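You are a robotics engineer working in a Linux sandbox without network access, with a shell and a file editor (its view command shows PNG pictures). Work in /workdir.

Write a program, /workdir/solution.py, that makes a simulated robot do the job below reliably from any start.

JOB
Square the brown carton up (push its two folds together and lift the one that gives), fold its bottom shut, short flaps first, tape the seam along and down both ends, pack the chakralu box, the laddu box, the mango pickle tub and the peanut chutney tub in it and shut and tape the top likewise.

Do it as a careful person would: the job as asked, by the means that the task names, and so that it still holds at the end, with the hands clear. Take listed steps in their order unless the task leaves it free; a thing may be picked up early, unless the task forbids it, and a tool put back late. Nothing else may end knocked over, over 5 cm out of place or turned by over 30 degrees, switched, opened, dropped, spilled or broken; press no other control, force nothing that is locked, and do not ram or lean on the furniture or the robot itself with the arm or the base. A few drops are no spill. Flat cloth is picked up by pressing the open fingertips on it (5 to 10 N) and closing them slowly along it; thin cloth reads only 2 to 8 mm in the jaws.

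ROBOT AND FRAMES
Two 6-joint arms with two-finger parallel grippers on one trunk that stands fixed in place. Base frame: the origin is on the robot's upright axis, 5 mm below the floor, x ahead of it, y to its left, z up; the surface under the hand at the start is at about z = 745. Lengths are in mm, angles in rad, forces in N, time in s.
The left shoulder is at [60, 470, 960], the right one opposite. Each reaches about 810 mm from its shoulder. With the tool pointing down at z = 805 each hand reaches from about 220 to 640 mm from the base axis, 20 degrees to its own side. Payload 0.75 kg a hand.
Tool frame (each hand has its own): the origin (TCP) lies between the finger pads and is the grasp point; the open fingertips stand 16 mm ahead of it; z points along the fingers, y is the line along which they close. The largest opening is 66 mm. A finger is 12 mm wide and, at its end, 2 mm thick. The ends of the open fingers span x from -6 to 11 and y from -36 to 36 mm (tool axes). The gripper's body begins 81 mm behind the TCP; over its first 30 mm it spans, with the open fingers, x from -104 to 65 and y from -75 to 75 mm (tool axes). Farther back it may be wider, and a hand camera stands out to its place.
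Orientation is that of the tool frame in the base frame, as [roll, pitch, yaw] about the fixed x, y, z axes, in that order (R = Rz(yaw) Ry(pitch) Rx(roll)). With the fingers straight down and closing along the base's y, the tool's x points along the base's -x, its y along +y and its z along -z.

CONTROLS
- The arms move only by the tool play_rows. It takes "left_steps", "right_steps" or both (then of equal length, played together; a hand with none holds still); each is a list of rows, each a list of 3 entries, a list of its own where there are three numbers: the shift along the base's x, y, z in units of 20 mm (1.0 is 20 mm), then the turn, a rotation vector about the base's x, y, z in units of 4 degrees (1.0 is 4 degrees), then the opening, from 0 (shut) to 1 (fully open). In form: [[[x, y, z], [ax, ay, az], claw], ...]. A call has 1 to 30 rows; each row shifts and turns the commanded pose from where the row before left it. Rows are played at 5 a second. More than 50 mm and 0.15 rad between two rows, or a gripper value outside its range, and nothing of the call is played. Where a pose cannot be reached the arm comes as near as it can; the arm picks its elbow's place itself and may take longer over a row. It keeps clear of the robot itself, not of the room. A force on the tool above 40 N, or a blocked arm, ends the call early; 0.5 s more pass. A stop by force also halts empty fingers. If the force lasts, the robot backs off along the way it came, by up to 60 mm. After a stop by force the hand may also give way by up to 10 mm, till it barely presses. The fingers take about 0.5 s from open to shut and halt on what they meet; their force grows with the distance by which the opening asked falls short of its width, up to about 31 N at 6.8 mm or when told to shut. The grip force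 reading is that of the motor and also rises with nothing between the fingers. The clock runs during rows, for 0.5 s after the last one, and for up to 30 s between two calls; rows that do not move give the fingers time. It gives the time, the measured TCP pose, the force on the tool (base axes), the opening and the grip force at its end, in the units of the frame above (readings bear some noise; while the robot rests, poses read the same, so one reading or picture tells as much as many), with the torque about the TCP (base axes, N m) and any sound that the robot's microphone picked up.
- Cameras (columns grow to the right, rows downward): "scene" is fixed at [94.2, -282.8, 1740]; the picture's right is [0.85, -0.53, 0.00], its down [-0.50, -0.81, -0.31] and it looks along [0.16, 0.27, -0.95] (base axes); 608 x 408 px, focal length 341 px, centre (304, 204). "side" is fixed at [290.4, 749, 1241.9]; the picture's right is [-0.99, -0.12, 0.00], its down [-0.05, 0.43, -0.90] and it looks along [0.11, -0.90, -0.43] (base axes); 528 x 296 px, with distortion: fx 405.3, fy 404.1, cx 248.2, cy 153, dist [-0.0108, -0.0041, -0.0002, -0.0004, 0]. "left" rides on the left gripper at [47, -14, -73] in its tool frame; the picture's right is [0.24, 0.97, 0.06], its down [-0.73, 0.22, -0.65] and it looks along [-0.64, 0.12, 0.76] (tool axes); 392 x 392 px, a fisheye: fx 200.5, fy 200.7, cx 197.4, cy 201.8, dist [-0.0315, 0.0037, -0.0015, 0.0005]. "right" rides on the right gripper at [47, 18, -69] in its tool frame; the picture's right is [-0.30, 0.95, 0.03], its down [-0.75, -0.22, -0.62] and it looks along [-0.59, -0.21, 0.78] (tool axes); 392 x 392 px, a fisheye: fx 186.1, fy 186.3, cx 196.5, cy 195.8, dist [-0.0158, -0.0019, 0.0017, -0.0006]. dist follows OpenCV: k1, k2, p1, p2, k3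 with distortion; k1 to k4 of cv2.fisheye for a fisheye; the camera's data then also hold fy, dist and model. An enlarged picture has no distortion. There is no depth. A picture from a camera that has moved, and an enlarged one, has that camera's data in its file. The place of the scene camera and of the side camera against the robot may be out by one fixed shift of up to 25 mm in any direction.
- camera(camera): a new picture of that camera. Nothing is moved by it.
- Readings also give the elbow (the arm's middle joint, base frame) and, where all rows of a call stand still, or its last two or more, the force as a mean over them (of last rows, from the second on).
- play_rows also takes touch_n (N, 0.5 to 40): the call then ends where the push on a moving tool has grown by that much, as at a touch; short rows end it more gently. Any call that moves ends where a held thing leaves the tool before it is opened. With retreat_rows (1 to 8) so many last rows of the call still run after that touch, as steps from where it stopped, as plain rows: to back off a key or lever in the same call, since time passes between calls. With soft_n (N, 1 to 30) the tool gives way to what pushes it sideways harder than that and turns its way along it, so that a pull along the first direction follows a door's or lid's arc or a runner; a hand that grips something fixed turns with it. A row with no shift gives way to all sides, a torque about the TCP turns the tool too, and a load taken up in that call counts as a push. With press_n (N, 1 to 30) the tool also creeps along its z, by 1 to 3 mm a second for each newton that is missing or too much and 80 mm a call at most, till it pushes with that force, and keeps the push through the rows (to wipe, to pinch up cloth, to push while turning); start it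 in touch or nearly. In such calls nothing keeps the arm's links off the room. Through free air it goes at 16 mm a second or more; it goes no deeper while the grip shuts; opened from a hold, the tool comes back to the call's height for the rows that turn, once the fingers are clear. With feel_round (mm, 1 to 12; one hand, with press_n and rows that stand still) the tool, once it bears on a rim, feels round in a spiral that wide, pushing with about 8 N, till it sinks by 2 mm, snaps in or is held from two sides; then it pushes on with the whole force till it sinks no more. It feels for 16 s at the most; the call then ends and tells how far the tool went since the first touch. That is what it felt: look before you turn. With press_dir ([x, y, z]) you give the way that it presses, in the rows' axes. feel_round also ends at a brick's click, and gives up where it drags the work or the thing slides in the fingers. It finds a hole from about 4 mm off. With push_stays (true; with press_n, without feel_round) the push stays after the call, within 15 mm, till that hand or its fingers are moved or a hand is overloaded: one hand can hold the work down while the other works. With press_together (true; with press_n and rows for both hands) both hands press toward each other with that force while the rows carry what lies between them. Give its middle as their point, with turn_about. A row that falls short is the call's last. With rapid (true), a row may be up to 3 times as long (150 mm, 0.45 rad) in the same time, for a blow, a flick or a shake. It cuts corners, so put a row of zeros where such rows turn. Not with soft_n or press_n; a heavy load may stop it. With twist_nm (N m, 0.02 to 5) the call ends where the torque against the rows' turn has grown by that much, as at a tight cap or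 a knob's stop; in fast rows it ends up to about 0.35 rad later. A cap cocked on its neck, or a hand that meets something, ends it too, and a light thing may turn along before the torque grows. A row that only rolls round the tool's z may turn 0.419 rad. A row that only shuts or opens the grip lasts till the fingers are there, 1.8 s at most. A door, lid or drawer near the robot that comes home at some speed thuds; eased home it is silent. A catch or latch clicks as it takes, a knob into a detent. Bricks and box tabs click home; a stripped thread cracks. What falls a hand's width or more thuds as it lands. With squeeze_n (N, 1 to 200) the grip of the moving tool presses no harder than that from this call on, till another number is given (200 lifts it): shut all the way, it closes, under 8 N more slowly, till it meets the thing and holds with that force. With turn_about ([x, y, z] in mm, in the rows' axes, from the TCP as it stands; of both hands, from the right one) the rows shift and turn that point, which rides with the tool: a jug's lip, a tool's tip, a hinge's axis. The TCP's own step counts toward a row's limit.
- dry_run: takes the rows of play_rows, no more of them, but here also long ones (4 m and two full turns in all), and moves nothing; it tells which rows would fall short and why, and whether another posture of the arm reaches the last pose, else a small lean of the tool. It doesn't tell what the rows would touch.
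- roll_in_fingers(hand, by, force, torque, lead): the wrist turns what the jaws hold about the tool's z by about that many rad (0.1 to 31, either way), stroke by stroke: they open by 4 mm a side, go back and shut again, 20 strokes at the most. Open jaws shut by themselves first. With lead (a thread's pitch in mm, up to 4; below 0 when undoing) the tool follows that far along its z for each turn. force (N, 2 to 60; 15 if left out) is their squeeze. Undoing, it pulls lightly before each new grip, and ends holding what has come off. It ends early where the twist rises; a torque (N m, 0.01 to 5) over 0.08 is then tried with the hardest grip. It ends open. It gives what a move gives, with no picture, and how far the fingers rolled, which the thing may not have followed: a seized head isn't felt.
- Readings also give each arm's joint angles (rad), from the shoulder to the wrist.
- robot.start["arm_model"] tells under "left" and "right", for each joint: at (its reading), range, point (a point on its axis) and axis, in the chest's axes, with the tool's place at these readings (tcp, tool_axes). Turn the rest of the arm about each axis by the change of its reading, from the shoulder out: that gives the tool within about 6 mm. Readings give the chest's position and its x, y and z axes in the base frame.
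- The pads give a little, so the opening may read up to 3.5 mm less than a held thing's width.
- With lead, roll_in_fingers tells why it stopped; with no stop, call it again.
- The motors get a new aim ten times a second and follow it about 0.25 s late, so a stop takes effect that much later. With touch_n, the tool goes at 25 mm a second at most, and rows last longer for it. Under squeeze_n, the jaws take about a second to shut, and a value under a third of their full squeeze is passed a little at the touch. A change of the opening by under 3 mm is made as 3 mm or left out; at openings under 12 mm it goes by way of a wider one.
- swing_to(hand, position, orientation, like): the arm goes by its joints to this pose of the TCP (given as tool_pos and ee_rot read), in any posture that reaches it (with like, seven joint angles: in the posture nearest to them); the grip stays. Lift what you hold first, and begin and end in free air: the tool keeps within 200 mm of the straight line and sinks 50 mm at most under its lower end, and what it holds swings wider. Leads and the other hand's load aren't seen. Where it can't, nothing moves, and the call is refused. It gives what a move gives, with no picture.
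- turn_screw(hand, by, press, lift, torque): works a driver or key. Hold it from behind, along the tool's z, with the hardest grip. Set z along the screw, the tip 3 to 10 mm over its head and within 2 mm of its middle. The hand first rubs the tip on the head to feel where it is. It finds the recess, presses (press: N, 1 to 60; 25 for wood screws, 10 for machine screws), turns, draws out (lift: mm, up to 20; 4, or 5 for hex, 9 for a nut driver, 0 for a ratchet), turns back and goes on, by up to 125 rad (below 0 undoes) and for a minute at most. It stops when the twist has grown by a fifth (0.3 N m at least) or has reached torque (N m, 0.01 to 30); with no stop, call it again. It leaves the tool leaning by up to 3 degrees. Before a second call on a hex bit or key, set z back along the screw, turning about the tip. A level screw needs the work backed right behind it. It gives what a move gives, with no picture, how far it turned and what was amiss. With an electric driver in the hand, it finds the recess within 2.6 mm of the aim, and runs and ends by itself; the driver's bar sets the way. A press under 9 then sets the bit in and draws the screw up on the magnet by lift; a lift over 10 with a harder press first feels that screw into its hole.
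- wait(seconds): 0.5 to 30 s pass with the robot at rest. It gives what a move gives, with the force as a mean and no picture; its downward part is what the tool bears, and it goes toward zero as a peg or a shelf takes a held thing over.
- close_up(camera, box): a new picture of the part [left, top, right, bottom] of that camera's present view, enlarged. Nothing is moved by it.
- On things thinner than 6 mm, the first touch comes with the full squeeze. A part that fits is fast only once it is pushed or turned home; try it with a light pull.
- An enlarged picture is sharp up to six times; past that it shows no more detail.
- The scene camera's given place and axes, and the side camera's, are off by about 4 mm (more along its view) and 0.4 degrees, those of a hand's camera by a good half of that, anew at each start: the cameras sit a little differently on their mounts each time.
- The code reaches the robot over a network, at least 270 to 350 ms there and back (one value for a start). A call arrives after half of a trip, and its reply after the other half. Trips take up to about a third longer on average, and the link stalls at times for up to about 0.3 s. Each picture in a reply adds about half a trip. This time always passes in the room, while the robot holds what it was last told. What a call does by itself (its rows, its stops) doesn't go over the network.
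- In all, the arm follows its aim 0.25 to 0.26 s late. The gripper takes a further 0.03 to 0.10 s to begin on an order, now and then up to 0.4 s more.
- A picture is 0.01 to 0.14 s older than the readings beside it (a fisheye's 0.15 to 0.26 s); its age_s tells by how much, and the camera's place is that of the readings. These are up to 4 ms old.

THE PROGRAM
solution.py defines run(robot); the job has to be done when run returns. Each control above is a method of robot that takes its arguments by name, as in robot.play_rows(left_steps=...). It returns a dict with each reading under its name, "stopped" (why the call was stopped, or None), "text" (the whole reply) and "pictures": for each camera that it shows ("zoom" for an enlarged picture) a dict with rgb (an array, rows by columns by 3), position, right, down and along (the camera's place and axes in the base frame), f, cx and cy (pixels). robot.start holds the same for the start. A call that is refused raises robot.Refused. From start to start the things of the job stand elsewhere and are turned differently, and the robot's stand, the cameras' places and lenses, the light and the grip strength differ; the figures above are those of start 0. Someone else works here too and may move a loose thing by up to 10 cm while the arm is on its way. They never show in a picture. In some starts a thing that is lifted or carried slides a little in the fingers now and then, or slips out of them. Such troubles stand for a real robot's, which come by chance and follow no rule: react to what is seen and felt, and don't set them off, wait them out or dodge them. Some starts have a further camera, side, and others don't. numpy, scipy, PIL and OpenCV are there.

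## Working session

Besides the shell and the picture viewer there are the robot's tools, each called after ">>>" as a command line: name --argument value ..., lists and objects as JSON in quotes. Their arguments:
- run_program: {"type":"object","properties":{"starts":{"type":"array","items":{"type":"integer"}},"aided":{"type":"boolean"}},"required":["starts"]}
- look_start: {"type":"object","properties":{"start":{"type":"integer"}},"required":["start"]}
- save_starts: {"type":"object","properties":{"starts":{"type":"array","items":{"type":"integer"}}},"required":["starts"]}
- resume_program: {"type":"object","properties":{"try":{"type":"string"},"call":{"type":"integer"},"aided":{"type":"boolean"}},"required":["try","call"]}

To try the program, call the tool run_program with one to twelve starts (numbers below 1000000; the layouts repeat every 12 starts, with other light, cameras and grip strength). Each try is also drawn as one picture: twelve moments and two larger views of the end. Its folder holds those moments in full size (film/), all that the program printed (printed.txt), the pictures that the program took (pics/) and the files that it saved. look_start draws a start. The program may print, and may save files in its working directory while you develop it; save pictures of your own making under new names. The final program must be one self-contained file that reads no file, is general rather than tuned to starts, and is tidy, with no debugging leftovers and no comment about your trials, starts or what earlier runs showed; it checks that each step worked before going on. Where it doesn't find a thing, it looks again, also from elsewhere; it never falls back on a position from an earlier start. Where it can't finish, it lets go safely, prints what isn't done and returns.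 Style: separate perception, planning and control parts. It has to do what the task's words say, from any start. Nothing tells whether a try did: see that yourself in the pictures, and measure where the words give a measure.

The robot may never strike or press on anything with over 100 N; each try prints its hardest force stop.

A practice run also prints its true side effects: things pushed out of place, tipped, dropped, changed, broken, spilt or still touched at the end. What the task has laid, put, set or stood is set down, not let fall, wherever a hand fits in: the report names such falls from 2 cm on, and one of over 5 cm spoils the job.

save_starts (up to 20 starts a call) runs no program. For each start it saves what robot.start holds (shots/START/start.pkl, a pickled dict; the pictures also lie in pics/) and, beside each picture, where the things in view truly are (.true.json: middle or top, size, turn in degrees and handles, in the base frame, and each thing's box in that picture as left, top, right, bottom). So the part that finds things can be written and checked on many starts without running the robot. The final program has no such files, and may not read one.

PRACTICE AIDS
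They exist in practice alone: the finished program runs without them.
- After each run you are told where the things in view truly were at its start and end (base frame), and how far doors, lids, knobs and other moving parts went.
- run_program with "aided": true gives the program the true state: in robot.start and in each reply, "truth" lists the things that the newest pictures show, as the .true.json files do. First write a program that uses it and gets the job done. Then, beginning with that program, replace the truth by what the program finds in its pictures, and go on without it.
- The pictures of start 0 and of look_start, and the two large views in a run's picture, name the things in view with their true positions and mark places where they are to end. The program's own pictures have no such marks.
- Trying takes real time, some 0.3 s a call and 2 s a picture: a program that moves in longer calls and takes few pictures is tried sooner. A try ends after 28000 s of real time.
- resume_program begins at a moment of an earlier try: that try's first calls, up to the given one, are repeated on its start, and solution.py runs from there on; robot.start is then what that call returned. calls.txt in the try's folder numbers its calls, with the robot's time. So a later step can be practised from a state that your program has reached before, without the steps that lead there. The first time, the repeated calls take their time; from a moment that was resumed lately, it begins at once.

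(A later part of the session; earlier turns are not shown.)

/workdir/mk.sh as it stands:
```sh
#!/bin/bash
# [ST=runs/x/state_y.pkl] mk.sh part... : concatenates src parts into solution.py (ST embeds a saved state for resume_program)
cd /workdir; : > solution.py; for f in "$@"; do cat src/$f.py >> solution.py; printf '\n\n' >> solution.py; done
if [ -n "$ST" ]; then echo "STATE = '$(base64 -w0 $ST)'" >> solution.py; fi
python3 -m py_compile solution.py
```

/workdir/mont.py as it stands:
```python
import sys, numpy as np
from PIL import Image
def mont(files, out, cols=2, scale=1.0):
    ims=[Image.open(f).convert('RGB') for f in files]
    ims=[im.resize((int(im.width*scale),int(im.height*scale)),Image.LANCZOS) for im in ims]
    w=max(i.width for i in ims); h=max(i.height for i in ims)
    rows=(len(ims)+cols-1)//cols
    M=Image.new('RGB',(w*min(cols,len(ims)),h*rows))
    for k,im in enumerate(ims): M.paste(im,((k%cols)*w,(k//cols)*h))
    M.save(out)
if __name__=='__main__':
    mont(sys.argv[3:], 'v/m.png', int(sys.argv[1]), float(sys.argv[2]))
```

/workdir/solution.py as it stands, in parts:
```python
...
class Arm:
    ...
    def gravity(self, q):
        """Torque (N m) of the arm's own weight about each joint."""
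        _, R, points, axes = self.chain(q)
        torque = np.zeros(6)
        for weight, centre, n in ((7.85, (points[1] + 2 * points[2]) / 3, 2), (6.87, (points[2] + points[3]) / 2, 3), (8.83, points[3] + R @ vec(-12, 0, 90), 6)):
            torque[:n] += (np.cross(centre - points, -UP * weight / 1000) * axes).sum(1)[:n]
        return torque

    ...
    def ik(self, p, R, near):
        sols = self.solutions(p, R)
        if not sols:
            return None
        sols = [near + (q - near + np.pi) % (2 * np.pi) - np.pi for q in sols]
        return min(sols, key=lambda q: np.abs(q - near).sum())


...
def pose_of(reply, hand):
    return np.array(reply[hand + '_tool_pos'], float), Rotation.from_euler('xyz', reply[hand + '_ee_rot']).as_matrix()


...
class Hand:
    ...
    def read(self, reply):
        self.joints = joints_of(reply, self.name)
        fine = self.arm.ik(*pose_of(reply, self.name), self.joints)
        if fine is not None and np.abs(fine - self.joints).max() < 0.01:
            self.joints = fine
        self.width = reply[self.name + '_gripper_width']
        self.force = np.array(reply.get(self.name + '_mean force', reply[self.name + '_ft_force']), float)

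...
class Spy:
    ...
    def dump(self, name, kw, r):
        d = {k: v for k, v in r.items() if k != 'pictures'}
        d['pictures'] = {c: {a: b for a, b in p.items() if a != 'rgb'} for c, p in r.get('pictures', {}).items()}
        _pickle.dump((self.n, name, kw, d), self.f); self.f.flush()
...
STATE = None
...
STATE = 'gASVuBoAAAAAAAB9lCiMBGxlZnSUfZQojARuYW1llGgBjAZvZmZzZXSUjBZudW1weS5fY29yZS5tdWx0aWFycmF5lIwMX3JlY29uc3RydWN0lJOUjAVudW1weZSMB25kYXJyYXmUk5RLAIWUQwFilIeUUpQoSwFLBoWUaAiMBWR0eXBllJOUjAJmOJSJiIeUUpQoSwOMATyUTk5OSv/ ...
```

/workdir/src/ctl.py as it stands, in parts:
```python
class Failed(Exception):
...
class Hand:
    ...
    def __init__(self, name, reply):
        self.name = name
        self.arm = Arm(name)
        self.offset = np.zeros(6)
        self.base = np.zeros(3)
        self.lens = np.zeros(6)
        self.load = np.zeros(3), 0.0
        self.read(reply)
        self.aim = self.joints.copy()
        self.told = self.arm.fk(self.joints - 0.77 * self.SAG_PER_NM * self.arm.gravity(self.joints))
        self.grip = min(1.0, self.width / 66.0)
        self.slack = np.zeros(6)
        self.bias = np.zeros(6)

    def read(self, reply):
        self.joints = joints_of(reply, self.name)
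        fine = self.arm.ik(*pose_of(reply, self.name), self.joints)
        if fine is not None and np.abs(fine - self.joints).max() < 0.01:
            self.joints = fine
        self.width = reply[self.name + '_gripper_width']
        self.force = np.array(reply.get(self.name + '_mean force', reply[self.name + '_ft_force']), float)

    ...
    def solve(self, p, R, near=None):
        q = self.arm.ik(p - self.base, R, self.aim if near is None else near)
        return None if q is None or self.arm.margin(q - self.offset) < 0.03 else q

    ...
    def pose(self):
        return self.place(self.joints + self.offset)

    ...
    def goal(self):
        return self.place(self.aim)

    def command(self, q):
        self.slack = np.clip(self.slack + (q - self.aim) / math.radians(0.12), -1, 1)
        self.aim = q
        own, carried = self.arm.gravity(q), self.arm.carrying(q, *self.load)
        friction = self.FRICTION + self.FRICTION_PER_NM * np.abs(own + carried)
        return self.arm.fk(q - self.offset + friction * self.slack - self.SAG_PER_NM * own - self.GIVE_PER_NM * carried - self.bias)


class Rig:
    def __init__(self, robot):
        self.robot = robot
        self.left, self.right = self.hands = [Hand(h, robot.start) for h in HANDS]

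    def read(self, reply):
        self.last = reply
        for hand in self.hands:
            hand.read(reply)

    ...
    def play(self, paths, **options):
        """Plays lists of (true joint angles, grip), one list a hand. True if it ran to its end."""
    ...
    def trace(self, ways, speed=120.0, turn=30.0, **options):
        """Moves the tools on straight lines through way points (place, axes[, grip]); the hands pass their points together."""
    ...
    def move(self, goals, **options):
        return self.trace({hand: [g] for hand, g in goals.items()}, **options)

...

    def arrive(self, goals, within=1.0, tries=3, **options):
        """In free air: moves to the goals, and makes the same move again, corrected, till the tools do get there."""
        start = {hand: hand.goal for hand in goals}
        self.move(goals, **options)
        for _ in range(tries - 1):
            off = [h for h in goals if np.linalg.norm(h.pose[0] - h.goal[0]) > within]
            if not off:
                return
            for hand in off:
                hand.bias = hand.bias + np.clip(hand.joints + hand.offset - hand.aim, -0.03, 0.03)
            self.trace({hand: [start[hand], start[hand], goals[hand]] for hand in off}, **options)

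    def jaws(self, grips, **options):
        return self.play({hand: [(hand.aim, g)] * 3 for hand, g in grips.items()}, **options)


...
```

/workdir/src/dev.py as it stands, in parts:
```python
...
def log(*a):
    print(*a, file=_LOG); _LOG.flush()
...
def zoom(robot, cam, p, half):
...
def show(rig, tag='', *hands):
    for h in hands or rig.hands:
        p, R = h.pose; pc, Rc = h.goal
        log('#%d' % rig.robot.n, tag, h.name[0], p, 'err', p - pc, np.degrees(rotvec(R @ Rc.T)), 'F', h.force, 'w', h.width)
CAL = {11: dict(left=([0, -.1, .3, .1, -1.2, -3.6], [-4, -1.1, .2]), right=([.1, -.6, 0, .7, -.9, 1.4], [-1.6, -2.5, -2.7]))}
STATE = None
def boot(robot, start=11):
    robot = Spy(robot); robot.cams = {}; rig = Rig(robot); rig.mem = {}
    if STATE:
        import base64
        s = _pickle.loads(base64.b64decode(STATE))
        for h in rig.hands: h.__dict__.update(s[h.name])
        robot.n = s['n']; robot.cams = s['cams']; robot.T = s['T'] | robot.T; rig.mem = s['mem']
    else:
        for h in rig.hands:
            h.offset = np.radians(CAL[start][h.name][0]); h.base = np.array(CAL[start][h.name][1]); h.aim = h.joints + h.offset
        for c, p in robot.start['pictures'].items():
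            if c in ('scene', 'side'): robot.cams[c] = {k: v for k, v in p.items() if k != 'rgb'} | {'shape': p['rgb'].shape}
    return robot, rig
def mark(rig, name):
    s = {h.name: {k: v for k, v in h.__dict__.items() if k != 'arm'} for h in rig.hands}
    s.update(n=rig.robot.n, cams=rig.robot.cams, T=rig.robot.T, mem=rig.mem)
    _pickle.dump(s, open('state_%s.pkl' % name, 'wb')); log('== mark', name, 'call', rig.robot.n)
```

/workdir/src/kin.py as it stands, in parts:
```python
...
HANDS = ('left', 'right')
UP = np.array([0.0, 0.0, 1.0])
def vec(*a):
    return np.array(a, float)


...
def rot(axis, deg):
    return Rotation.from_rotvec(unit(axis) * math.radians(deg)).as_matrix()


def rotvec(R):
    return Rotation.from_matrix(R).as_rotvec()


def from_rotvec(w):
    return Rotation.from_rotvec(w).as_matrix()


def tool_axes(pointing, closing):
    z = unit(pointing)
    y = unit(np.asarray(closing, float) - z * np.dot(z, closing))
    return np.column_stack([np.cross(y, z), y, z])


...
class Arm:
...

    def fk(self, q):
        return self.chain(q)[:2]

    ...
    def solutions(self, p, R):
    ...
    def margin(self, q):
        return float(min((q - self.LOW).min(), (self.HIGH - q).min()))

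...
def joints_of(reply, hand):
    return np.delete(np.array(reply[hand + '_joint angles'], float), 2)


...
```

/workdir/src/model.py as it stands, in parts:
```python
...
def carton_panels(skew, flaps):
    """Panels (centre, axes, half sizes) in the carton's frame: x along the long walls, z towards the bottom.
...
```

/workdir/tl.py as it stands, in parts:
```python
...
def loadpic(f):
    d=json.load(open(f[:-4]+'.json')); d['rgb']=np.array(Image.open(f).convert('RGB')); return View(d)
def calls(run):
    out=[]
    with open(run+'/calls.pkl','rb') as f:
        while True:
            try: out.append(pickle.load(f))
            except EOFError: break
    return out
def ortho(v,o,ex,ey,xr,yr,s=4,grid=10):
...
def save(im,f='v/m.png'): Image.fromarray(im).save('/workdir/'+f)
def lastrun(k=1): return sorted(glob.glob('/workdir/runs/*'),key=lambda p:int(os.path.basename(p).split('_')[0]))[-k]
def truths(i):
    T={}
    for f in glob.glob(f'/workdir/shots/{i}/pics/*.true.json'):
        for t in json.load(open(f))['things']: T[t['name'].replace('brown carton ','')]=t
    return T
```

View /workdir/v/m.png

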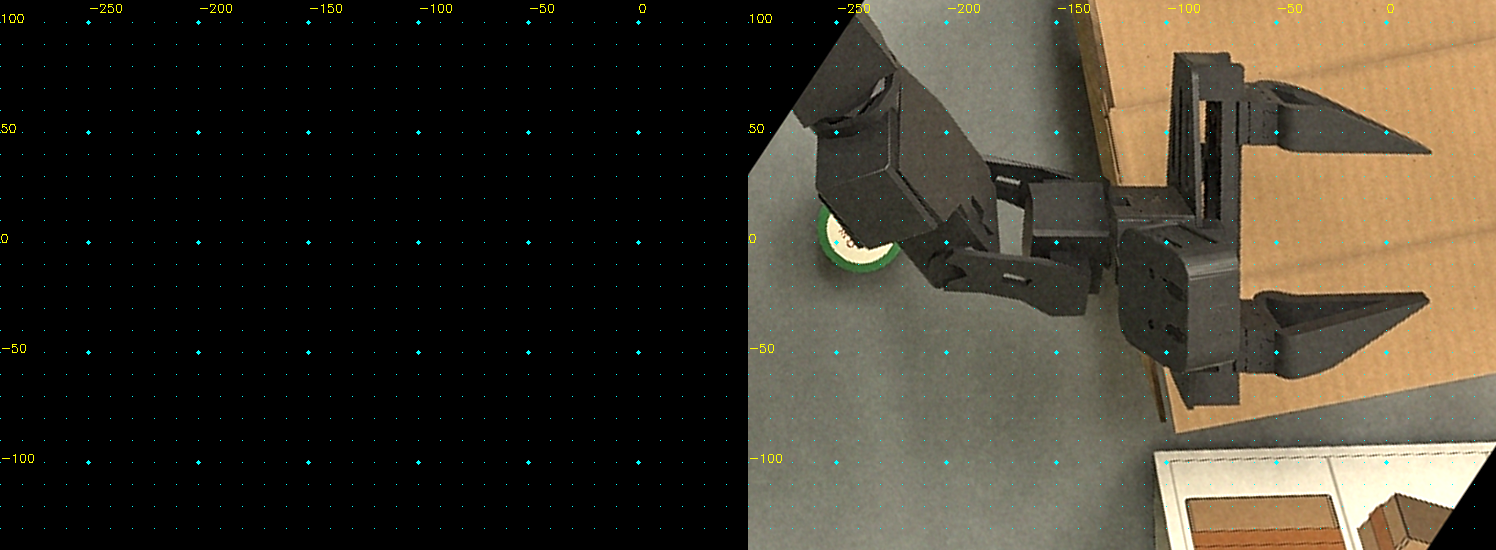

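```bash
cd /workdir && ls runs/021*/pics | head -20; python3 - <<'EOF'
from tl import *
r=lastrun(); C=calls(r); fs=sorted(glob.glob(r+'/pics/*zoom*.png'))
for n,name,kw,d in C:
    if 'right_joint angles' in d: q=joints_of(d,'right')+np.radians([.1,-.6,0,.7,-.9,1.4])
p,R=Arm('right').fk(q); v=loadpic(fs[-1]); print(R.T@(v.origin-p))
save(ortho(v,p,R[:,2],R[:,0],(-290,50),(-130,90),s=2.2,grid=10))
EOF
```

```text
030_zoom.json
030_zoom.png
034_zoom.json
034_zoom.png
038_zoom.json
038_zoom.png
[ 229.6  699.7 -228.6]
```

View /workdir/v/m.png

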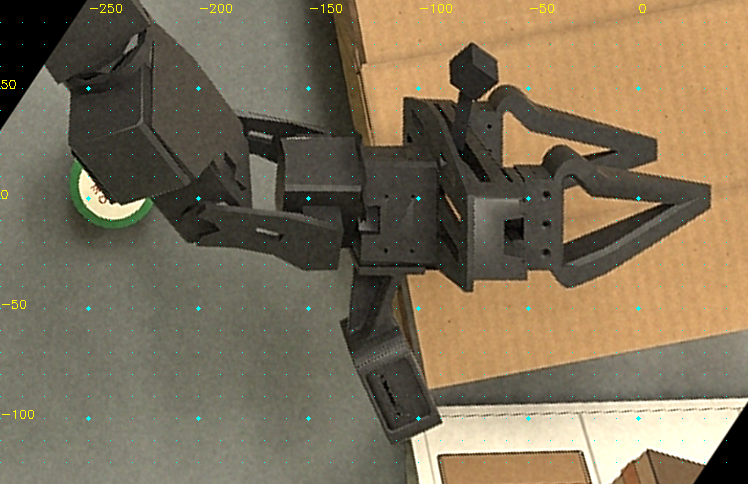

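```bash
cd /workdir && python3 - <<'EOF'
from tl import *
A=[];B=[]
for i in range(12):
    v=loadpic(f'shots/{i}/pics/000_scene.png'); T=truths(i); z=740
    im=ortho(v,vec(0,0,z),vec(0,-1,0),vec(1,0,0),(-150,150),(140,230),s=1,grid=0).astype(float).mean(2)
    p=np.median(im,1); g=np.abs(np.log(p[:-3]/p[3:])); x=230-g.argmax()-1.5
    print(i,v.origin,x, T.get('carton leaflet',{}).get('centre'),T.get('carton leaflet',{}).get('size'))
    k=(v.origin[0]-x)/(v.origin[2]-z); A.append([1,-k]); B.append(x)
A=np.array(A);B=np.array(B);c=np.linalg.lstsq(A,B,rcond=None)[0];print(c,A@c-B)
EOF
```

```text
0 [  94.2 -282.8 1740. ] 198.5 None None
1 [ 254.2  -30.2 2129.1] 187.5 None None
2 [  14.2  -18.4 1747.5] 215.5 None None
3 [ 182.2 -117.9 1780.8] 182.5 None None
4 [  -0.   163.6 1737.4] 220.5 [726.0, 27.0, 871.0] [420.0, 193.0, 265.0]
5 [ 160.4 -185.  2064.3] 184.5 None None
6 [ 110.3  -22.1 1749.3] 166.5 None None
7 [ 143.1 -133.2 1785.9] 183.5 None None
8 [ 195.7  182.2 1721. ] 169.5 None None
9 [ 202.  -178.7 1737.7] 207.5 [732.0, -4.0, 867.0] [420.0, 193.0, 265.0]
10 [ 223.2  -60.3 1765.3] 182.5 None None
11 [ 219.2 -253.6 1732.7] 179.5 None None
[184.2 138.9] [  0.2 -10.   -3.6   1.7  -5.6   2.2  25.4   6.   11.  -22.6  -3.8  -0.9]
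```

```bash
cd /workdir && cat > src/plan.py <<'EOF'
def box(centre, axes, half):
    return np.asarray(centre, float)[None], np.asarray(axes, float)[None], np.asarray(half, float)[None]


def join(*groups):
    return tuple(np.concatenate(x) for x in zip(*groups))


def box_distance(points, boxes):
    """Signed distance from each point to the nearest of the boxes."""
    centre, axes, half = boxes
    d = np.abs((points @ axes.transpose(1, 0, 2).reshape(3, -1)).reshape(points.shape[:-1] + (-1, 3)) - np.einsum('bi,bij->bj', centre, axes)) - half
    return (np.linalg.norm(np.maximum(d, 0), axis=-1) + np.minimum(d.max(-1), 0)).min(-1)


def gripper_balls(side, width):
    """The gripper as balls (x, y, z, radius) in the tool's frame."""
    fingers = ((12, 0, 5, 3.5, 1.5), (3, -3, 8, 5, 3.5), (-10, -6, 10, 7, 6.5), (-26, -9, 12, 10.5, 10), (-46, -14, 16, 14.5, 14), (-66, -14, 16, 14.5, 14))
    balls = [(x, s * (width / 2 + y), z, r) for z, x0, x1, r, y in fingers for x in (x0, x1) for s in (-1, 1)]
    balls += [(x, y, -87, 16) for x in (-14, 14) for y in (-61, -37, -12, 12, 37, 61)]
    balls += [(x, y, z, 17) for x, z in ((-97, -112), (-76, -121)) for y in (-8, 8)]
    balls += [(50, -16 * side, -77, 16), (-48, 0, -125, 18), (0, 0, -120, 33), (0, 0, -155, 35), (0, 0, -195, 35)]
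    return np.array(balls, float)


class Room:
    """What the arms have to keep clear of, and ways round it."""
    MARGIN = 14.0

    def __init__(self, hands):
        self.hands = hands
        self.things = {'base': box((0, 0, 790), np.eye(3), (195, 700, 95))}
        self.random = np.random.default_rng(0)

    @staticmethod
    def body(hand, q, grip=None):
        """Centres (postures x balls x 3) and radii of the balls that make up an arm and its load."""
        tcp, R, elbow = hand.arm.frames(np.atleast_2d(q))
        balls = np.vstack([gripper_balls(hand.arm.side, max(hand.width, 66 * hand.grip) if grip is None else 66 * grip), hand.cargo])
        wrist = tcp - R[:, :, 2] * Arm.HAND
        links = [wrist + (elbow - wrist) * t for t in (0.12, 0.26, 0.4, 0.55, 0.7, 0.85, 1.0)] + [elbow + (hand.arm.shoulder - elbow) * t for t in (0.2, 0.4)]
        centres = np.concatenate([tcp[:, None] + balls[:, :3] @ R.transpose(0, 2, 1), np.stack(links, 1)], 1)
        return centres + hand.base, np.r_[balls[:, 3], [40.0] * len(links)]

    def clearance(self, hand, q, skip=(), grip=None, other=None):
        """Least distance, for each posture, to the things not skipped and to the other arm."""
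        centres, radii = self.body(hand, q, grip)
        gap = box_distance(centres, join(*[b for name, b in self.things.items() if name not in skip]))
        if 'arm' not in skip:
            mate = self.hands[hand is self.hands[0]]
            there, sizes = self.body(mate, mate.aim if other is None else other)
            square = (centres ** 2).sum(-1)[:, :, None] + (there ** 2).sum(-1)[:, None] - 2 * centres @ there.transpose(0, 2, 1)
            gap = np.minimum(gap, (np.sqrt(np.maximum(square, 0)) - sizes).min(-1) - 8)
        return (gap - radii).min(-1)

    def follow(self, hand, poses, q):
        """Joint angles along straight moves through the poses, or None if the arm cannot make them."""
        path = [q]
        for a, b in zip(poses, poses[1:]):
            w = rotvec(b[1] @ a[1].T)
            n = max(1, math.ceil(max(np.linalg.norm(b[0] - a[0]) / 20, np.linalg.norm(w) / 0.1)))
            for k in range(1, n + 1):
                q = hand.solve(a[0] + (b[0] - a[0]) * k / n, from_rotvec(w * k / n) @ a[1], path[-1])
                if q is None or np.abs(q - path[-1]).max() > 0.45 or abs(q[4]) < 0.12:
                    return None
                path.append(q)
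        return np.array(path)

    def postures(self, hand, poses):
        """Every way for the arm to pass through the poses."""
        first = [q for q in hand.arm.solutions(poses[0][0] - hand.base, poses[0][1]) if hand.arm.margin(q - hand.offset) > 0.05]
        return [path for path in (self.follow(hand, poses, q) for q in first) if path is not None]

    def route(self, hand, goal):
        """Corners of a free way through the joints' space from the present aim to the goal."""
        start = hand.aim
        ends = np.minimum(self.clearance(hand, np.array([start, goal])) - 1.0, self.MARGIN)
        weight = vec(600, 600, 450, 200, 220, 120)

        def free(a, b):
            q = np.linspace(a, b, 2 + int(np.linalg.norm((b - a) * weight) / 15))
            near = np.array([np.linalg.norm((q - end) * weight, axis=1) for end in (start, goal)])
            need = np.minimum((ends[:, None] + 0.1 * near).min(0), self.MARGIN)
            return all((self.clearance(hand, q[k::3]) >= need[k::3]).all() for k in range(min(3, len(q))))

        def shorten(path):
            out = [path[0]]
            while len(path) > 1:
                k = next((k for k in range(len(path) - 1, 1, -1) if free(path[0], path[k])), 1)
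                path = path[k:]
                out.append(path[0])
            return out

        if free(start, goal):
            return [goal]
        low = np.maximum(np.minimum(start, goal) - vec(0.5, 0.8, 0.6, 0.5, 0.6, 0.4), np.maximum(Arm.LOW + 0.12, vec(-9, -0.9, 0.5, -9, -9, -9)))
        high = np.minimum(np.maximum(start, goal) + vec(0.3, 0.1, 0.6, 0.5, 0.6, 0.4), np.minimum(Arm.HIGH - 0.12, vec(9, 9, 2.6, 9, 9, 9)))
        trees = [[(start, None)], [(goal, None)]]
        for _ in range(600):
            target = self.random.uniform(low, high)
            reached = 0
            for tree in trees:
                node = min(tree, key=lambda n: np.linalg.norm((n[0] - target) * weight))
                for part in (1.0, 0.4, 0.15):
                    q = node[0] + (target - node[0]) * part
                    if free(node[0], q):
                        tree.append((q, node))
                        reached += part == 1.0
                        break
            if reached == 2:
                halves = [[], []]
                for half, tree in zip(halves, trees):
                    node = tree[-1]
                    while node:
                        half.append(node[0])
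                        node = node[1]
                path = shorten(halves[0][::-1] + halves[1][1:])
                for _ in range(2):
                    path = shorten([a + (b - a) * k / 4 for a, b in zip(path, path[1:]) for k in range(4)] + [path[-1]])[::-1]
                return path[1:]
        raise Failed('no free way for the %s arm' % hand.name)
EOF
python3 - <<'EOF'
s=open('/workdir/src/kin.py').read()
s=s.replace('''    def fk(self, q):''','''    def frames(self, q):
        """Tool places, tool axes and elbow places for many postures at once."""
        a = q * self.signs
        upper = Rotation.from_euler('ZY', np.column_stack([a[:, 0], a[:, 1] + self.CRANK]))
        fore = Rotation.from_euler('ZY', np.column_stack([a[:, 0], a[:, 1] + a[:, 2]]))
        R = (fore * Rotation.from_euler('ZYZ', a[:, 3:])).as_matrix()
        elbow = self.shoulder + upper.apply(UP * self.UPPER)
        return elbow + fore.apply(UP * self.FORE) + R[:, :, 2] * self.HAND, R, elbow

    def fk(self, q):''')
open('/workdir/src/kin.py','w').write(s)
s=open('/workdir/src/ctl.py').read()
s=s.replace("        self.load = np.zeros(3), 0.0\n","        self.load = np.zeros(3), 0.0\n        self.cargo = np.zeros((0, 4))\n")
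s=s.replace("for h in HANDS]\n","for h in HANDS]\n        self.room = Room(self.hands)\n",1)
a=s.index('    def arrive')
s=s[:a]+'''    def travel(self, hand, goal, rate=6.0):
        """Takes one arm to the given joint angles by a free way."""
        path, last = [], hand.aim
        for q in self.room.route(hand, goal):
            n = max(2, math.ceil(np.degrees(np.abs(q - last) * vec(1.8, 1.8, 1.4, 1, 1, 1)).max() / rate))
            path += [last + (q - last) * k / n for k in range(1, n + 1)]
            last = q
        while path:
            straight = [abs(q[4]) < 0.2 or q[2] < 0.4 for q in path]
            n = next((k for k, s in enumerate(straight) if s != straight[0]), len(path))
            if straight[0]:
                n = min(n + 1, len(path))
                done = self.leap(hand, path[n - 1])
            else:
                done = self.play({hand: [(q, hand.grip) for q in path[:n]]})
            if not done or np.abs(hand.joints + hand.offset - path[n - 1]).max() > 0.3:
                raise Failed('the %s arm was stopped on its way' % hand.name)
            path = path[n:]

    def leap(self, hand, q):
        """Passes a straight wrist or elbow, where rows would not tell the joints which way to go."""
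        p, R = hand.command(q)
        self.read(self.robot.swing_to(hand=hand.name, position=p.tolist(), orientation=Rotation.from_matrix(R).as_euler('xyz').tolist(), like=np.insert(q - hand.offset, 2, 0.0).tolist()))
        hand.told = p, R
        return not self.last['stopped']

    def begin(self, hand, *choices, skip=('carton',)):
        """Of several lists of poses, picks the one that the arm does best, and goes to its first pose."""
        best = None
        for poses in choices:
            for path in self.room.postures(hand, poses):
                gap = min(self.room.clearance(hand, path, skip + ('arm',)).min(), self.room.clearance(hand, path[0]).min())
                ease = min(0.4, min(hand.arm.margin(q) for q in path), np.abs(path[:, 4]).min())
                score = min(gap, 15) + 20 * ease - np.abs(path[0] - hand.aim).sum()
                if best is None or score > best[0]:
                    best = score, gap, poses, path[0]
        if best is None:
            raise Failed('the %s hand cannot reach %s' % (hand.name, np.round(choices[0][-1][0])))
        log('begin', hand.name, 'gap %.0f' % best[1], np.degrees(best[3]))
        self.travel(hand, best[3])
        return best[2]

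'''+s[a:]
open('/workdir/src/ctl.py','w').write(s)
s=open('/workdir/src/dev.py').read()
s=s.replace("    return robot, rig\n",'''    rig.table = CAL[start]['table']; furnish(rig)
    return robot, rig
def furnish(rig):
    T = rig.robot.T; W = rig.room.things
    W['table'] = box((600, 0, rig.table - 50), np.eye(3), (500, 900, 50))
    for n in ('chakralu box', 'laddu box', 'mango pickle tub', 'peanut chutney tub', 'red tape gun'):
        if n in T: W[n] = box(T[n]['centre'], rot(UP, T[n]['yaw']), np.array(T[n]['size']) / 2)
    t = T.get('carton leaflet', dict(centre=[776, 136, 874], yaw=-88))
    W['leaflet'] = box(t['centre'], rot(UP, t['yaw']) @ rot((1, 0, 0), 54), (210, 165, 5))
def set_carton(rig, c, F, flaps=((0,) * 4,) * 2, skew=90):
    a, b, h = carton_panels(skew, flaps); rig.room.things['carton'] = c + a @ F.T, F @ b, h
def true_carton(rig):
    T = rig.robot.T; P = []; Q = []
    fl = [[T.get(f'{s} {e} flap', {}).get('now', 0) for s in ('front', 'right', 'back', 'left')] for e in ('bottom', 'top')]
    skew = T['left wall']['now'] if 'left wall' in rig.robot.fresh else T['right wall']['now']
    a = carton_panels(skew, fl)[0]
    for k, n in enumerate(['brown carton', 'right wall', 'back wall', 'left wall'] + [f'{s} {e} flap' for e in ('bottom', 'top') for s in ('front', 'right', 'back', 'left')]):
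        if n in rig.robot.fresh: P.append(a[k]); Q.append(T[n]['centre'])
    P = np.array(P); Q = np.array(Q, float)
    F = Rotation.align_vectors(Q - Q.mean(0), P - P.mean(0))[0].as_matrix(); c = Q.mean(0) - F @ P.mean(0)
    set_carton(rig, c, F, fl, skew)
    log('    carton', c, 'az %.1f' % math.degrees(math.atan2(F[1, 0], F[0, 0])), 'up', np.round(F[2], 2).tolist(), 'skew', skew, np.round(fl).astype(int).tolist(), 'n', len(P), 'res %.1f' % np.abs(P @ F.T + c - Q).max())
    return c, F
''',1)
s=s.replace("CAL = {11: dict(","CAL = {11: dict(table=741.8, ")
open('/workdir/src/dev.py','w').write(s)
EOF
cat > last.sh <<'EOF'
#!/bin/bash
# last.sh [cols scale count] : log and picture montage of the newest run
cd /workdir; R=$(ls -dt runs/* | head -1); echo $R; cat $R/log.txt | cut -c1-260; tail -5 $R/printed.txt
python3 mont.py ${1:-3} ${2:-1} $(ls $R/pics/*.png | grep -v /000_ | tail -${3:-24})
EOF
cat > src/e1.py <<'EOF'
def run(robot):
    robot, rig = boot(robot); L, Rt = rig.hands
    def look(cam='side'):
        zoom(robot, cam, vec(440, -20, 880), 190); return true_carton(rig)
    c, F = look('scene')
    def hold(c, F, side, gap):
        R = tool_axes(-side * F[:, 0], F @ vec(0, 1, -1))
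        if R[:, 0] @ F[:, 1] > 0: R = R @ rot(UP, 180)
        return c + F @ vec(side * (113.6 + 16 + gap), 40, 12), R, 1.0
    S = {L: -1, Rt: 1}
    c1 = vec(430, -30, rig.table + 126.5); F1 = rot(UP, -58)
    Fm = rot(F[:, 0], -90) @ F
    way = [(c + UP * 25, F)] + [(c * vec(1, 1, 0) + UP * (rig.table + 20 + 79 * math.cos(math.radians(a)) + 126.5 * math.sin(math.radians(a))), rot(F[:, 0], -a) @ F) for a in range(10, 91, 10)]
    w = rotvec(F1 @ Fm.T); cm = way[-1][0]
    way += [(cm + (c1 + UP * 20 - cm) * t, from_rotvec(w * t) @ Fm) for t in (0.2, 0.4, 0.6, 0.8, 1)] + [(c1, F1)]
    rig.jaws({L: 1, Rt: 1})
    for h in S:
        rig.begin(h, [hold(c, F, S[h], 25)] + [hold(a, b, S[h], -8) for a, b in way] + [hold(c1, F1, S[h], 20)])
    rig.move({h: hold(c, F, S[h], 4) for h in S}, speed=40); show(rig, 'near')
    rig.move({h: hold(c, F, S[h], -8) for h in S}, speed=30); show(rig, 'held'); look()
    rig.trace({h: [hold(a, b, S[h], -8) for a, b in way[:5]] for h in S}, speed=80); look()
    rig.trace({h: [hold(a, b, S[h], -8) for a, b in way[5:]] for h in S}, speed=80); show(rig, 'set'); look()
    rig.move({h: hold(c1, F1, S[h], 20) for h in S}, speed=40); look('scene')
    mark(rig, 'stand')
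EOF
ST=runs/020_start11/state_open.pkl ./mk.sh kin cam model plan ctl dev e1
```

```text
(no output)
```

>>> resume_program --try "020_start11" --call 20 --aided true

```text
start 11: the program crashed; ended at 67 s after 5 calls; force stops 0; side effects: none; picture: runs/022_start11/film.png
truly, at the start (base frame, mm): brown carton middle [446.0, 51.0, 744.0], turned -79.0 degrees; chakralu box middle [569.0, 262.0, 762.0], turned -157.0 degrees; brown carton inside top [402.0, 43.0, 820.0], turned -79.0 degrees; laddu box middle [435.0, 315.0, 760.0], turned -155.0 degrees; mango pickle tub middle [531.0, -264.0, 761.0], turned -56.0 degrees; peanut chutney tub middle [350.0, -313.0, 761.0], turned -83.0 degrees; brown carton back bottom flap middle [386.0, -113.0, 753.0], turned to 0.0 degrees (shut 90.0, open 0.0); brown carton back wall middle [474.0, -96.0, 753.0], turned to 178.0 degrees (shut 90.0, open 0.0); brown carton left bottom flap middle [356.0, 70.0, 750.0], turned to 0.0 degrees (shut 90.0, open 0.0); brown carton front bottom flap middle [359.0, 35.0, 744.0], turned to 0.0 degrees (shut 90.0, open 0.0); brown carton left wall middle [440.0, 85.0, 750.0], turned to 2.0 degrees (shut 90.0, open 0.0); brown carton back top flap middle [561.0, -80.0, 753.0], turned to 0.0 degrees (shut 90.0, open 0.0); brown carton left top flap middle [523.0, 101.0, 750.0], turned to 0.0 degrees (shut 90.0, open 0.0); brown carton front top flap middle [533.0, 67.0, 744.0], turned to 0.0 degrees (shut 90.0, open 0.0); red tape gun middle [482.0, -432.0, 771.0], turned -3.0 degrees
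truly, at the end (base frame, mm): brown carton middle [459.0, -5.0, 744.0], turned -79.0 degrees; chakralu box middle [569.0, 262.0, 762.0], turned -157.0 degrees; laddu box middle [435.0, 315.0, 760.0], turned -155.0 degrees; mango pickle tub middle [534.0, -264.0, 761.0], turned -56.0 degrees; peanut chutney tub middle [350.0, -313.0, 761.0], turned -83.0 degrees; brown carton left wall middle [438.0, 101.0, 821.0], turned to 87.3 degrees (shut 90.0, open 0.0); brown carton left bottom flap middle [355.0, 85.0, 821.0], turned to 0.0 degrees (shut 90.0, open 0.0); brown carton left top flap middle [522.0, 118.0, 821.0], turned to 0.0 degrees (shut 90.0, open 0.0); brown carton right wall middle [481.0, -118.0, 820.0], turned to 87.3 degrees (shut 90.0, open 0.0); brown carton right bottom flap middle [398.0, -134.0, 820.0], turned to -0.0 degrees (shut 90.0, open 0.0); brown carton back wall middle [460.0, -12.0, 897.0], turned to 92.7 degrees (shut 90.0, open 0.0); brown carton right top flap middle [564.0, -102.0, 820.0], turned to -0.0 degrees (shut 90.0, open 0.0); brown carton back bottom flap middle [373.0, -29.0, 897.0], turned to 0.0 degrees (shut 90.0, open 0.0); brown carton back top flap middle [548.0, 5.0, 897.0], turned to 0.0 degrees (shut 90.0, open 0.0); brown carton front bottom flap middle [372.0, -22.0, 744.0], turned to 0.0 degrees (shut 90.0, open 0.0); brown carton front top flap middle [546.0, 12.0, 744.0], turned to 0.0 degrees (shut 90.0, open 0.0)
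truly, parts that move: brown carton back bottom flap turns from 90 (shut) to 0 (open) degrees: 0 at the start, 0 to 0 on the way, 0 at the end; brown carton back wall turns from 90 (shut) to 0 (open) degrees: 178 at the start, 92.7 to 178 on the way, 92.7 at the end; brown carton left bottom flap turns from 90 (shut) to 0 (open) degrees: 0 at the start, 0 to 0 on the way, 0 at the end; brown carton front bottom flap turns from 90 (shut) to 0 (open) degrees: 0 at the start, 0 to 0 on the way, 0 at the end; brown carton left wall turns from 90 (shut) to 0 (open) degrees: 2 at the start, 2 to 87.3 on the way, 87.3 at the end; brown carton back top flap turns from 90 (shut) to 0 (open) degrees: 0 at the start, 0 to 0 on the way, 0 at the end; brown carton left top flap turns from 90 (shut) to 0 (open) degrees: 0 at the start, 0 to 0 on the way, 0 at the end; brown carton front top flap turns from 90 (shut) to 0 (open) degrees: 0 at the start, 0 to 0 on the way, 0 at the end
Traceback (most recent call last):
  File "solution.py", line 670, in run
    rig.begin(h, [hold(c, F, S[h], 25)] + [hold(a, b, S[h], -8) for a, b in way] + [hold(c1, F1, S[h], 20)])
    ~~~~~~~~~^^^^^^^^^^^^^^^^^^^^^^^^^^^^^^^^^^^^^^^^^^^^^^^^^^^^^^^^^^^^^^^^^^^^^^^^^^^^^^^^^^^^^^^^^^^^^^^
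  File "solution.py", line 530, in begin
    raise Failed('the %s hand cannot reach %s' % (hand.name, np.round(choices[0][-1][0])))
<run_path>.Failed: the right hand cannot reach [ 543. -136.  880.]
```

```bash
cd /workdir && ./last.sh 4 0.7 4
```

```text
runs/022_start11
    carton [459.6  -8.4 820.5] az -79.0 up [-0.0, 1.0, 0.0] skew 87.3 [[0, 0, 0, 0], [0, 0, 0, 0]] n 11 res 0.8
begin left gap 26 [ 22.1  42.1 117.6 -58.6 -78.9 -27.7]
    rig.begin(h, [hold(c, F, S[h], 25)] + [hold(a, b, S[h], -8) for a, b in way] + [hold(c1, F1, S[h], 20)])
    ~~~~~~~~~^^^^^^^^^^^^^^^^^^^^^^^^^^^^^^^^^^^^^^^^^^^^^^^^^^^^^^^^^^^^^^^^^^^^^^^^^^^^^^^^^^^^^^^^^^^^^^^
  File "solution.py", line 530, in begin
    raise Failed('the %s hand cannot reach %s' % (hand.name, np.round(choices[0][-1][0])))
<run_path>.Failed: the right hand cannot reach [ 543. -136.  880.]
```

```bash
cd /workdir && cat > fake.py <<'EOF'
# kinematics-only stand-in for the robot: python3 fake.py RUN CALL  (catches reach errors and typos before a real try)
import sys, os, pickle, numpy as np
from tl import calls
run, call = sys.argv[1], int(sys.argv[2])
C = [c for c in calls('runs/' + run) if c[0] <= call]
last = [c[3] for c in C if 'left_tool_pos' in c[3]][-1]
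truth = {}
for c in C:
    for t in c[3].get('truth') or []: truth[t['name']] = t
os.makedirs('/tmp/fk', exist_ok=True); os.chdir('/tmp/fk')
G = {}; exec(compile(open('/workdir/solution.py').read(), 'solution.py', 'exec'), G)
Rot = G['Rotation']
class Fake:
    class Refused(Exception): pass
    def __init__(s):
        s.r = dict(last, stopped=None, text='', truth=list(truth.values())); s.start = dict(s.r)
        s.start['pictures'] = {k: dict(p, rgb=np.zeros((400, 600, 3), np.uint8)) for k, p in last.get('pictures', {}).items()}
        s.h = {h: G['Hand'](h, s.r) for h in G['HANDS']}
        s.told = {h: s.h[h].told for h in s.h}
        if G.get('STATE'):
            import base64; st = pickle.loads(base64.b64decode(G['STATE'])); s.told = {h: st[h]['told'] for h in s.h}
    def put(s, h, near=None):
        H = s.h[h]; q = H.arm.ik(*s.told[h], G['joints_of'](s.r, h) if near is None else near)
        if q is None or H.arm.margin(q) < 0: print('OUT OF REACH', h, s.told[h][0]); return
        q = q + H.SAG_PER_NM * H.arm.gravity(q); p, R = H.arm.fk(q)
        s.r.update({h + '_tool_pos': p, h + '_ee_rot': Rot.from_matrix(R).as_euler('xyz'), h + '_joint angles': np.insert(q, 2, 0)})
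    def play_rows(s, **kw):
        for h in s.h:
            for d, w, g in kw.get(h + '_steps', []):
                p, R = s.told[h]; s.told[h] = p + np.array(d) * 20, Rot.from_rotvec(np.radians(w) * 4).as_matrix() @ R
                s.put(h); s.r[h + '_gripper_width'] = 66 * g
        return dict(s.r)
    def swing_to(s, hand, position, orientation, like):
        s.told[hand] = np.array(position), Rot.from_euler('xyz', orientation).as_matrix(); s.put(hand, np.delete(like, 2)); return dict(s.r)
    def wait(s, **kw): return dict(s.r)
    def camera(s, camera, **kw):
        p = dict(rgb=np.zeros((400, 400, 3), np.uint8), position=[0, 0, 2000], right=[1, 0, 0], down=[0, -1, 0], along=[0, 0, -1], f=300, cx=200, cy=200)
        return dict(text='', pictures={camera: p, 'zoom': p}, truth=s.r['truth'])
    close_up = camera
G['run'](Fake()); print('fake ok')
EOF
cat > go.sh <<'EOF'
#!/bin/bash
# go.sh RUN STATE CALL : builds the experiment on a saved state and checks it on the stand-in
cd /workdir; ST=runs/$1/state_$2.pkl ./mk.sh ${PARTS:-kin cam model plan ctl dev e1} && python3 fake.py $1 $3 2>&1 | tail -4; grep begin /tmp/fk/log.txt
EOF
chmod +x go.sh; sed -i 's/c1 = vec(430, -30, /c1 = vec(420, -50, /; s/rot(UP, -58)/rot(UP, -62)/' src/e1.py; ./go.sh 020_start11 open 20
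```

```text
    ~~~~~~~~~^^^^^^^^^^^^^^^^^^^^^^^^^^^^^^^^^^^^^^^^^^^^^^^^^^^^^^^^^^^^^^^^^^^^^^^^^^^^^^^^^^^^^^^^^^^^^^^
  File "solution.py", line 530, in begin
    raise Failed('the %s hand cannot reach %s' % (hand.name, np.round(choices[0][-1][0])))
Failed: the right hand cannot reach [ 526. -163.  880.]
begin left gap 26 [ 22.1  42.1 117.5 -58.6 -78.9 -27.7]
```

```bash
cd /workdir && python3 - <<'EOF'
from tl import *
A=Arm('right')
for az in (-79,-70,-62):
  for c in ((420,-50),(420,0),(459,-8)):
    F=rot(UP,az); R=tool_axes(-F[:,0],F@vec(0,1,-1))
    if R[:,0]@F[:,1]>0: R=R@rot(UP,180)
    print(az,c,[np.degrees(q) for q in A.solutions(vec(*c,868)+F@vec(150,40,12),R)])
EOF
```

```text
-79 (420, -50) [array([ 10.2,  51.2,  86.4,  89.4,  90.5, -92.6]), array([ 10.2,  51.2,  86.4, -90.6, -90.5,  87.4])]
-79 (420, 0) [array([ 16. ,  52.7,  82.8,  93.6,  86.5, -90.7]), array([ 16. ,  52.7,  82.8, -86.4, -86.5,  89.3])]
-79 (459, -8) [array([ 14. ,  58.1,  70.5,  91.9,  87.6, -83.7]), array([ 14. ,  58.1,  70.5, -88.1, -87.6,  96.3])]
-70 (420, -50) [array([ 11.5,  59.4,  67.7,  84.8,  96.8, -82.4]), array([ 11.5,  59.4,  67.7, -95.2, -96.8,  97.6])]
-70 (420, 0) [array([ 16.7,  61.7,  62.7,  88.1,  92.8, -79.5]), array([ 16.7,  61.7,  62.7, -91.9, -92.8, 100.5])]
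-70 (459, -8) [array([ 14.8,  70.3,  44.3,  87.8,  94.7, -69.7]), array([ 14.8,  70.3,  44.3, -92.2, -94.7, 110.3])]
-62 (420, -50) [array([ 13.1,  70. ,  44.9,  83.6, 103.5, -70.7]), array([  13.1,   70. ,   44.9,  -96.4, -103.5,  109.3])]
-62 (420, 0) [array([ 17.8,  74.8,  34.8,  86.5,  99.6, -64.9]), array([ 17.8,  74.8,  34.8, -93.5, -99.6, 115.1])]
-62 (459, -8) []
```

```bash
cd /workdir && sed -i 's/c1 = vec(420, -50, /c1 = vec(425, -70, /; s/rot(UP, -62)/rot(UP, -67)/' src/e1.py; ./go.sh 020_start11 open 20
```

```text
fake ok
begin left gap 26 [ 22.1  42.1 117.5 -58.6 -78.9 -27.7]
begin right gap 18 [ 14.   53.4  86.1 -87.7 -88.2  -4.6]
```

>>> resume_program --try "020_start11" --call 20 --aided true

```text
start 11: the program ran to its end; ended at 90 s after 17 calls; force stops 0; side effects: none; picture: runs/023_start11/film.png
truly, at the start (base frame, mm): brown carton middle [446.0, 51.0, 744.0], turned -79.0 degrees; chakralu box middle [569.0, 262.0, 762.0], turned -157.0 degrees; brown carton inside top [402.0, 43.0, 820.0], turned -79.0 degrees; laddu box middle [435.0, 315.0, 760.0], turned -155.0 degrees; mango pickle tub middle [531.0, -264.0, 761.0], turned -56.0 degrees; peanut chutney tub middle [350.0, -313.0, 761.0], turned -83.0 degrees; brown carton back bottom flap middle [386.0, -113.0, 753.0], turned to 0.0 degrees (shut 90.0, open 0.0); brown carton back wall middle [474.0, -96.0, 753.0], turned to 178.0 degrees (shut 90.0, open 0.0); brown carton left bottom flap middle [356.0, 70.0, 750.0], turned to 0.0 degrees (shut 90.0, open 0.0); brown carton front bottom flap middle [359.0, 35.0, 744.0], turned to 0.0 degrees (shut 90.0, open 0.0); brown carton left wall middle [440.0, 85.0, 750.0], turned to 2.0 degrees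 (shut 90.0, open 0.0); brown carton back top flap middle [561.0, -80.0, 753.0], turned to 0.0 degrees (shut 90.0, open 0.0); brown carton left top flap middle [523.0, 101.0, 750.0], turned to 0.0 degrees (shut 90.0, open 0.0); brown carton front top flap middle [533.0, 67.0, 744.0], turned to 0.0 degrees (shut 90.0, open 0.0); red tape gun middle [482.0, -432.0, 771.0], turned -3.0 degrees
truly, at the end (base frame, mm): brown carton middle [354.0, -102.0, 868.0], turned -67.0 degrees; chakralu box middle [569.0, 262.0, 762.0], turned -157.0 degrees; brown carton inside top [425.0, -72.0, 913.0], turned -67.0 degrees; laddu box middle [435.0, 315.0, 760.0], turned -155.0 degrees; mango pickle tub middle [534.0, -264.0, 761.0], turned -56.0 degrees; peanut chutney tub middle [350.0, -313.0, 761.0], turned -83.0 degrees; brown carton right wall middle [470.0, -176.0, 868.0], turned to 88.2 degrees (shut 90.0, open 0.0); brown carton left wall middle [381.0, 29.0, 868.0], turned to 88.2 degrees (shut 90.0, open 0.0); brown carton right bottom flap middle [470.0, -176.0, 953.0], turned to -0.0 degrees (shut 90.0, open 0.0); brown carton left bottom flap middle [381.0, 29.0, 953.0], turned to 0.0 degrees (shut 90.0, open 0.0); brown carton right top flap middle [470.0, -176.0, 783.0], turned to -0.0 degrees (shut 90.0, open 0.0); brown carton left top flap middle [381.0, 29.0, 783.0], turned to 0.0 degrees (shut 90.0, open 0.0); brown carton back wall middle [497.0, -45.0, 868.0], turned to 91.8 degrees (shut 90.0, open 0.0); brown carton back bottom flap middle [497.0, -45.0, 957.0], turned to 0.0 degrees (shut 90.0, open 0.0); brown carton back top flap middle [497.0, -45.0, 779.0], turned to 0.0 degrees (shut 90.0, open 0.0); brown carton front bottom flap middle [354.0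, -102.0, 957.0], turned to 0.0 degrees (shut 90.0, open 0.0)
truly, parts that move: brown carton back bottom flap turns from 90 (shut) to 0 (open) degrees: 0 at the start, 0 to 0 on the way, 0 at the end; brown carton back wall turns from 90 (shut) to 0 (open) degrees: 178 at the start, 91.3 to 178 on the way, 91.8 at the end; brown carton left bottom flap turns from 90 (shut) to 0 (open) degrees: 0 at the start, 0 to 0 on the way, 0 at the end; brown carton front bottom flap turns from 90 (shut) to 0 (open) degrees: 0 at the start, 0 to 0 on the way, 0 at the end; brown carton left wall turns from 90 (shut) to 0 (open) degrees: 2 at the start, 2 to 88.7 on the way, 88.2 at the end; brown carton back top flap turns from 90 (shut) to 0 (open) degrees: 0 at the start, 0 to 0 on the way, 0 at the end; brown carton left top flap turns from 90 (shut) to 0 (open) degrees: 0 at the start, 0 to 0 on the way, 0 at the end; brown carton front top flap turns from 90 (shut) to 0 (open) degrees: 0 at the start, 0 to 0 on the way, 0 at the end
```

```bash
cd /workdir && ./last.sh 4 0.7 4
```

```text
runs/023_start11
    carton [459.6  -8.4 820.5] az -79.0 up [-0.0, 1.0, 0.0] skew 87.3 [[0, 0, 0, 0], [0, 0, 0, 0]] n 11 res 0.8
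begin left gap 26 [ 22.1  42.1 117.6 -58.6 -78.9 -27.7]
begin right gap 18 [ 14.   53.5  86.1 -87.7 -88.2  -4.6]
#29 near l [421.2 119.2 859.6] err [-1.1 -1.2 -1.3] [ 0.3  0.8 -0.6] F [-7.8  4.6  5.6] w 65.9
#29 near r [ 475.2 -142.8  862.5] err [ 1.8 -0.8  2.4] [-0.1 -0.2 -0.2] F [-8.3 -4.   5.4] w 65.9
#30 held l [426.5 113.5 859.8] err [ 1.9  4.9 -1.1] [ 0.4  1.1 -0.2] F [-11.6  16.6   9.4] w 65.9
#30 held r [ 479.7 -140.1  862.5] err [ 8.5 -9.9  2.4] [-0.2 -0.5 -1.3] F [ -8.5 -14.4   6.9] w 65.9
    carton [464.5 -10.1 820.2] az -78.9 up [-0.0, 1.0, 0.0] skew 88.7 [[0, 0, 0, 0], [0, 0, 0, 0]] n 12 res 0.6
    carton [465.  -10.5 901. ] az -79.1 up [-0.0, 0.77, 0.64] skew 88.6 [[0, 0, 0, 0], [0, 0, 0, 0]] n 11 res 0.6
#34 set l [414.4  58.  880.6] err [0.1 0.5 0.3] [-0.   0.6 -0.4] F [-9.7 13.6  7.9] w 65.9
#34 set r [ 518.9 -180.3  884.2] err [  9.5 -14.    3.9] [-0.3 -0.5 -1.6] F [-12.  -10.5   5.6] w 65.9
    carton [428.6 -76.3 868.9] az -66.8 up [0.01, 0.0, 1.0] skew 88.4 [[0, 0, 0, 0], [0, 0, 0, 0]] n 11 res 0.7
    carton [425.5 -73.5 868. ] az -66.5 up [0.0, -0.0, 1.0] skew 88.2 [[0, 0, 0, 0], [0, 0, 0, 0]] n 11 res 0.5
== mark stand call 37
```

View /workdir/v/m.png

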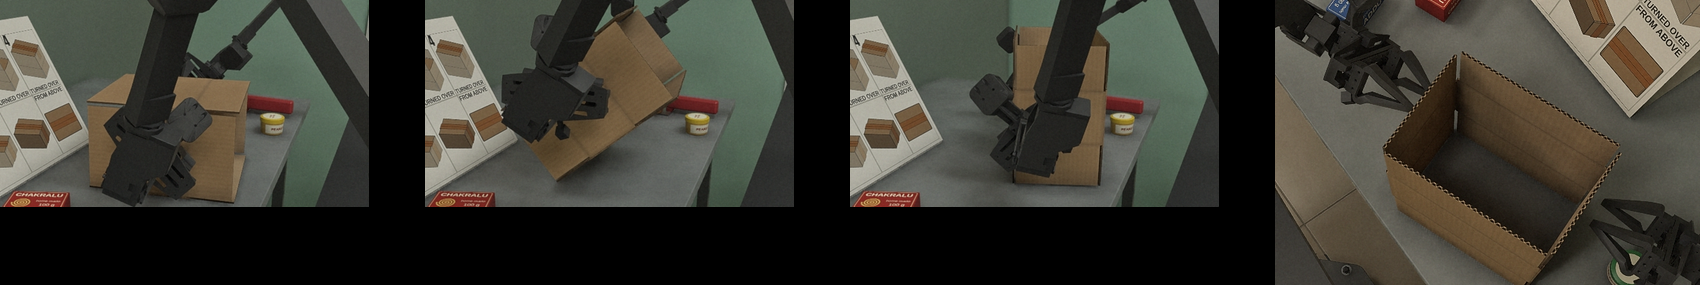

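```bash
cd /workdir && cp src/e1.py src/e_t1.py
cat > src/e1.py <<'EOF'
def run(robot):
    robot, rig = boot(robot); L, Rt = rig.hands
    def look(cam='side'):
        zoom(robot, cam, vec(425, -70, 920), 170); return true_carton(rig)
    c, F = look('scene'); F = rot(UP, math.degrees(math.atan2(F[1, 0], F[0, 0])))
    S = {L: -1, Rt: 1}
    def short(side, a, gap=0, flip=1, r=36):
        t = math.radians(a); lean = math.radians(np.interp(a, [0, 135], [45, 20]))
        g = 1.8 + 2 + gap
        tip = vec(side * (111.8 - r * math.sin(t) + g * math.cos(t)), 0, 46.5 + r * math.cos(t) + g * math.sin(t))
        R = tool_axes(F @ vec(-side * math.sin(lean), 0, -math.cos(lean)), flip * F[:, 0])
        return c + F @ tip - R @ vec(2.5, 0, 16), R, 0.0
    rig.jaws({L: 0, Rt: 0}); fl = {}
    for h in S:
        ch = [[short(S[h], 0, 15, f)] + [short(S[h], a, 0, f) for a in range(0, 136, 15)] for f in (1, -1)]
        fl[h] = 1 if rig.begin(h, *ch) is ch[0] else -1
    rig.trace({h: [short(S[h], a, 0, fl[h]) for a in range(0, 91, 15)] for h in S}, speed=40); show(rig); look()
    rig.move({h: short(S[h], 40, 5, fl[h]) for h in S}, speed=30); look()
    rig.trace({h: [short(S[h], a, -4 * (a > 100), fl[h]) for a in range(60, 136, 15)] for h in S}, speed=40); show(rig); look()
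    rig.trace({h: [short(S[h], a, 0, fl[h]) for a in (120, 105, 90, 60)] + [short(S[h], 60, 25, fl[h])] for h in S}, speed=30); look('scene')
    mark(rig, 'short')
EOF
./go.sh 023_start11 stand 37
```

```text
fake ok
begin left gap 18 [ 43.9  12.6 105.1  41.2  25.6  34.4]
begin right gap 13 [  16.5   34.3   69.3 -135.   -84.4  -13.7]
```

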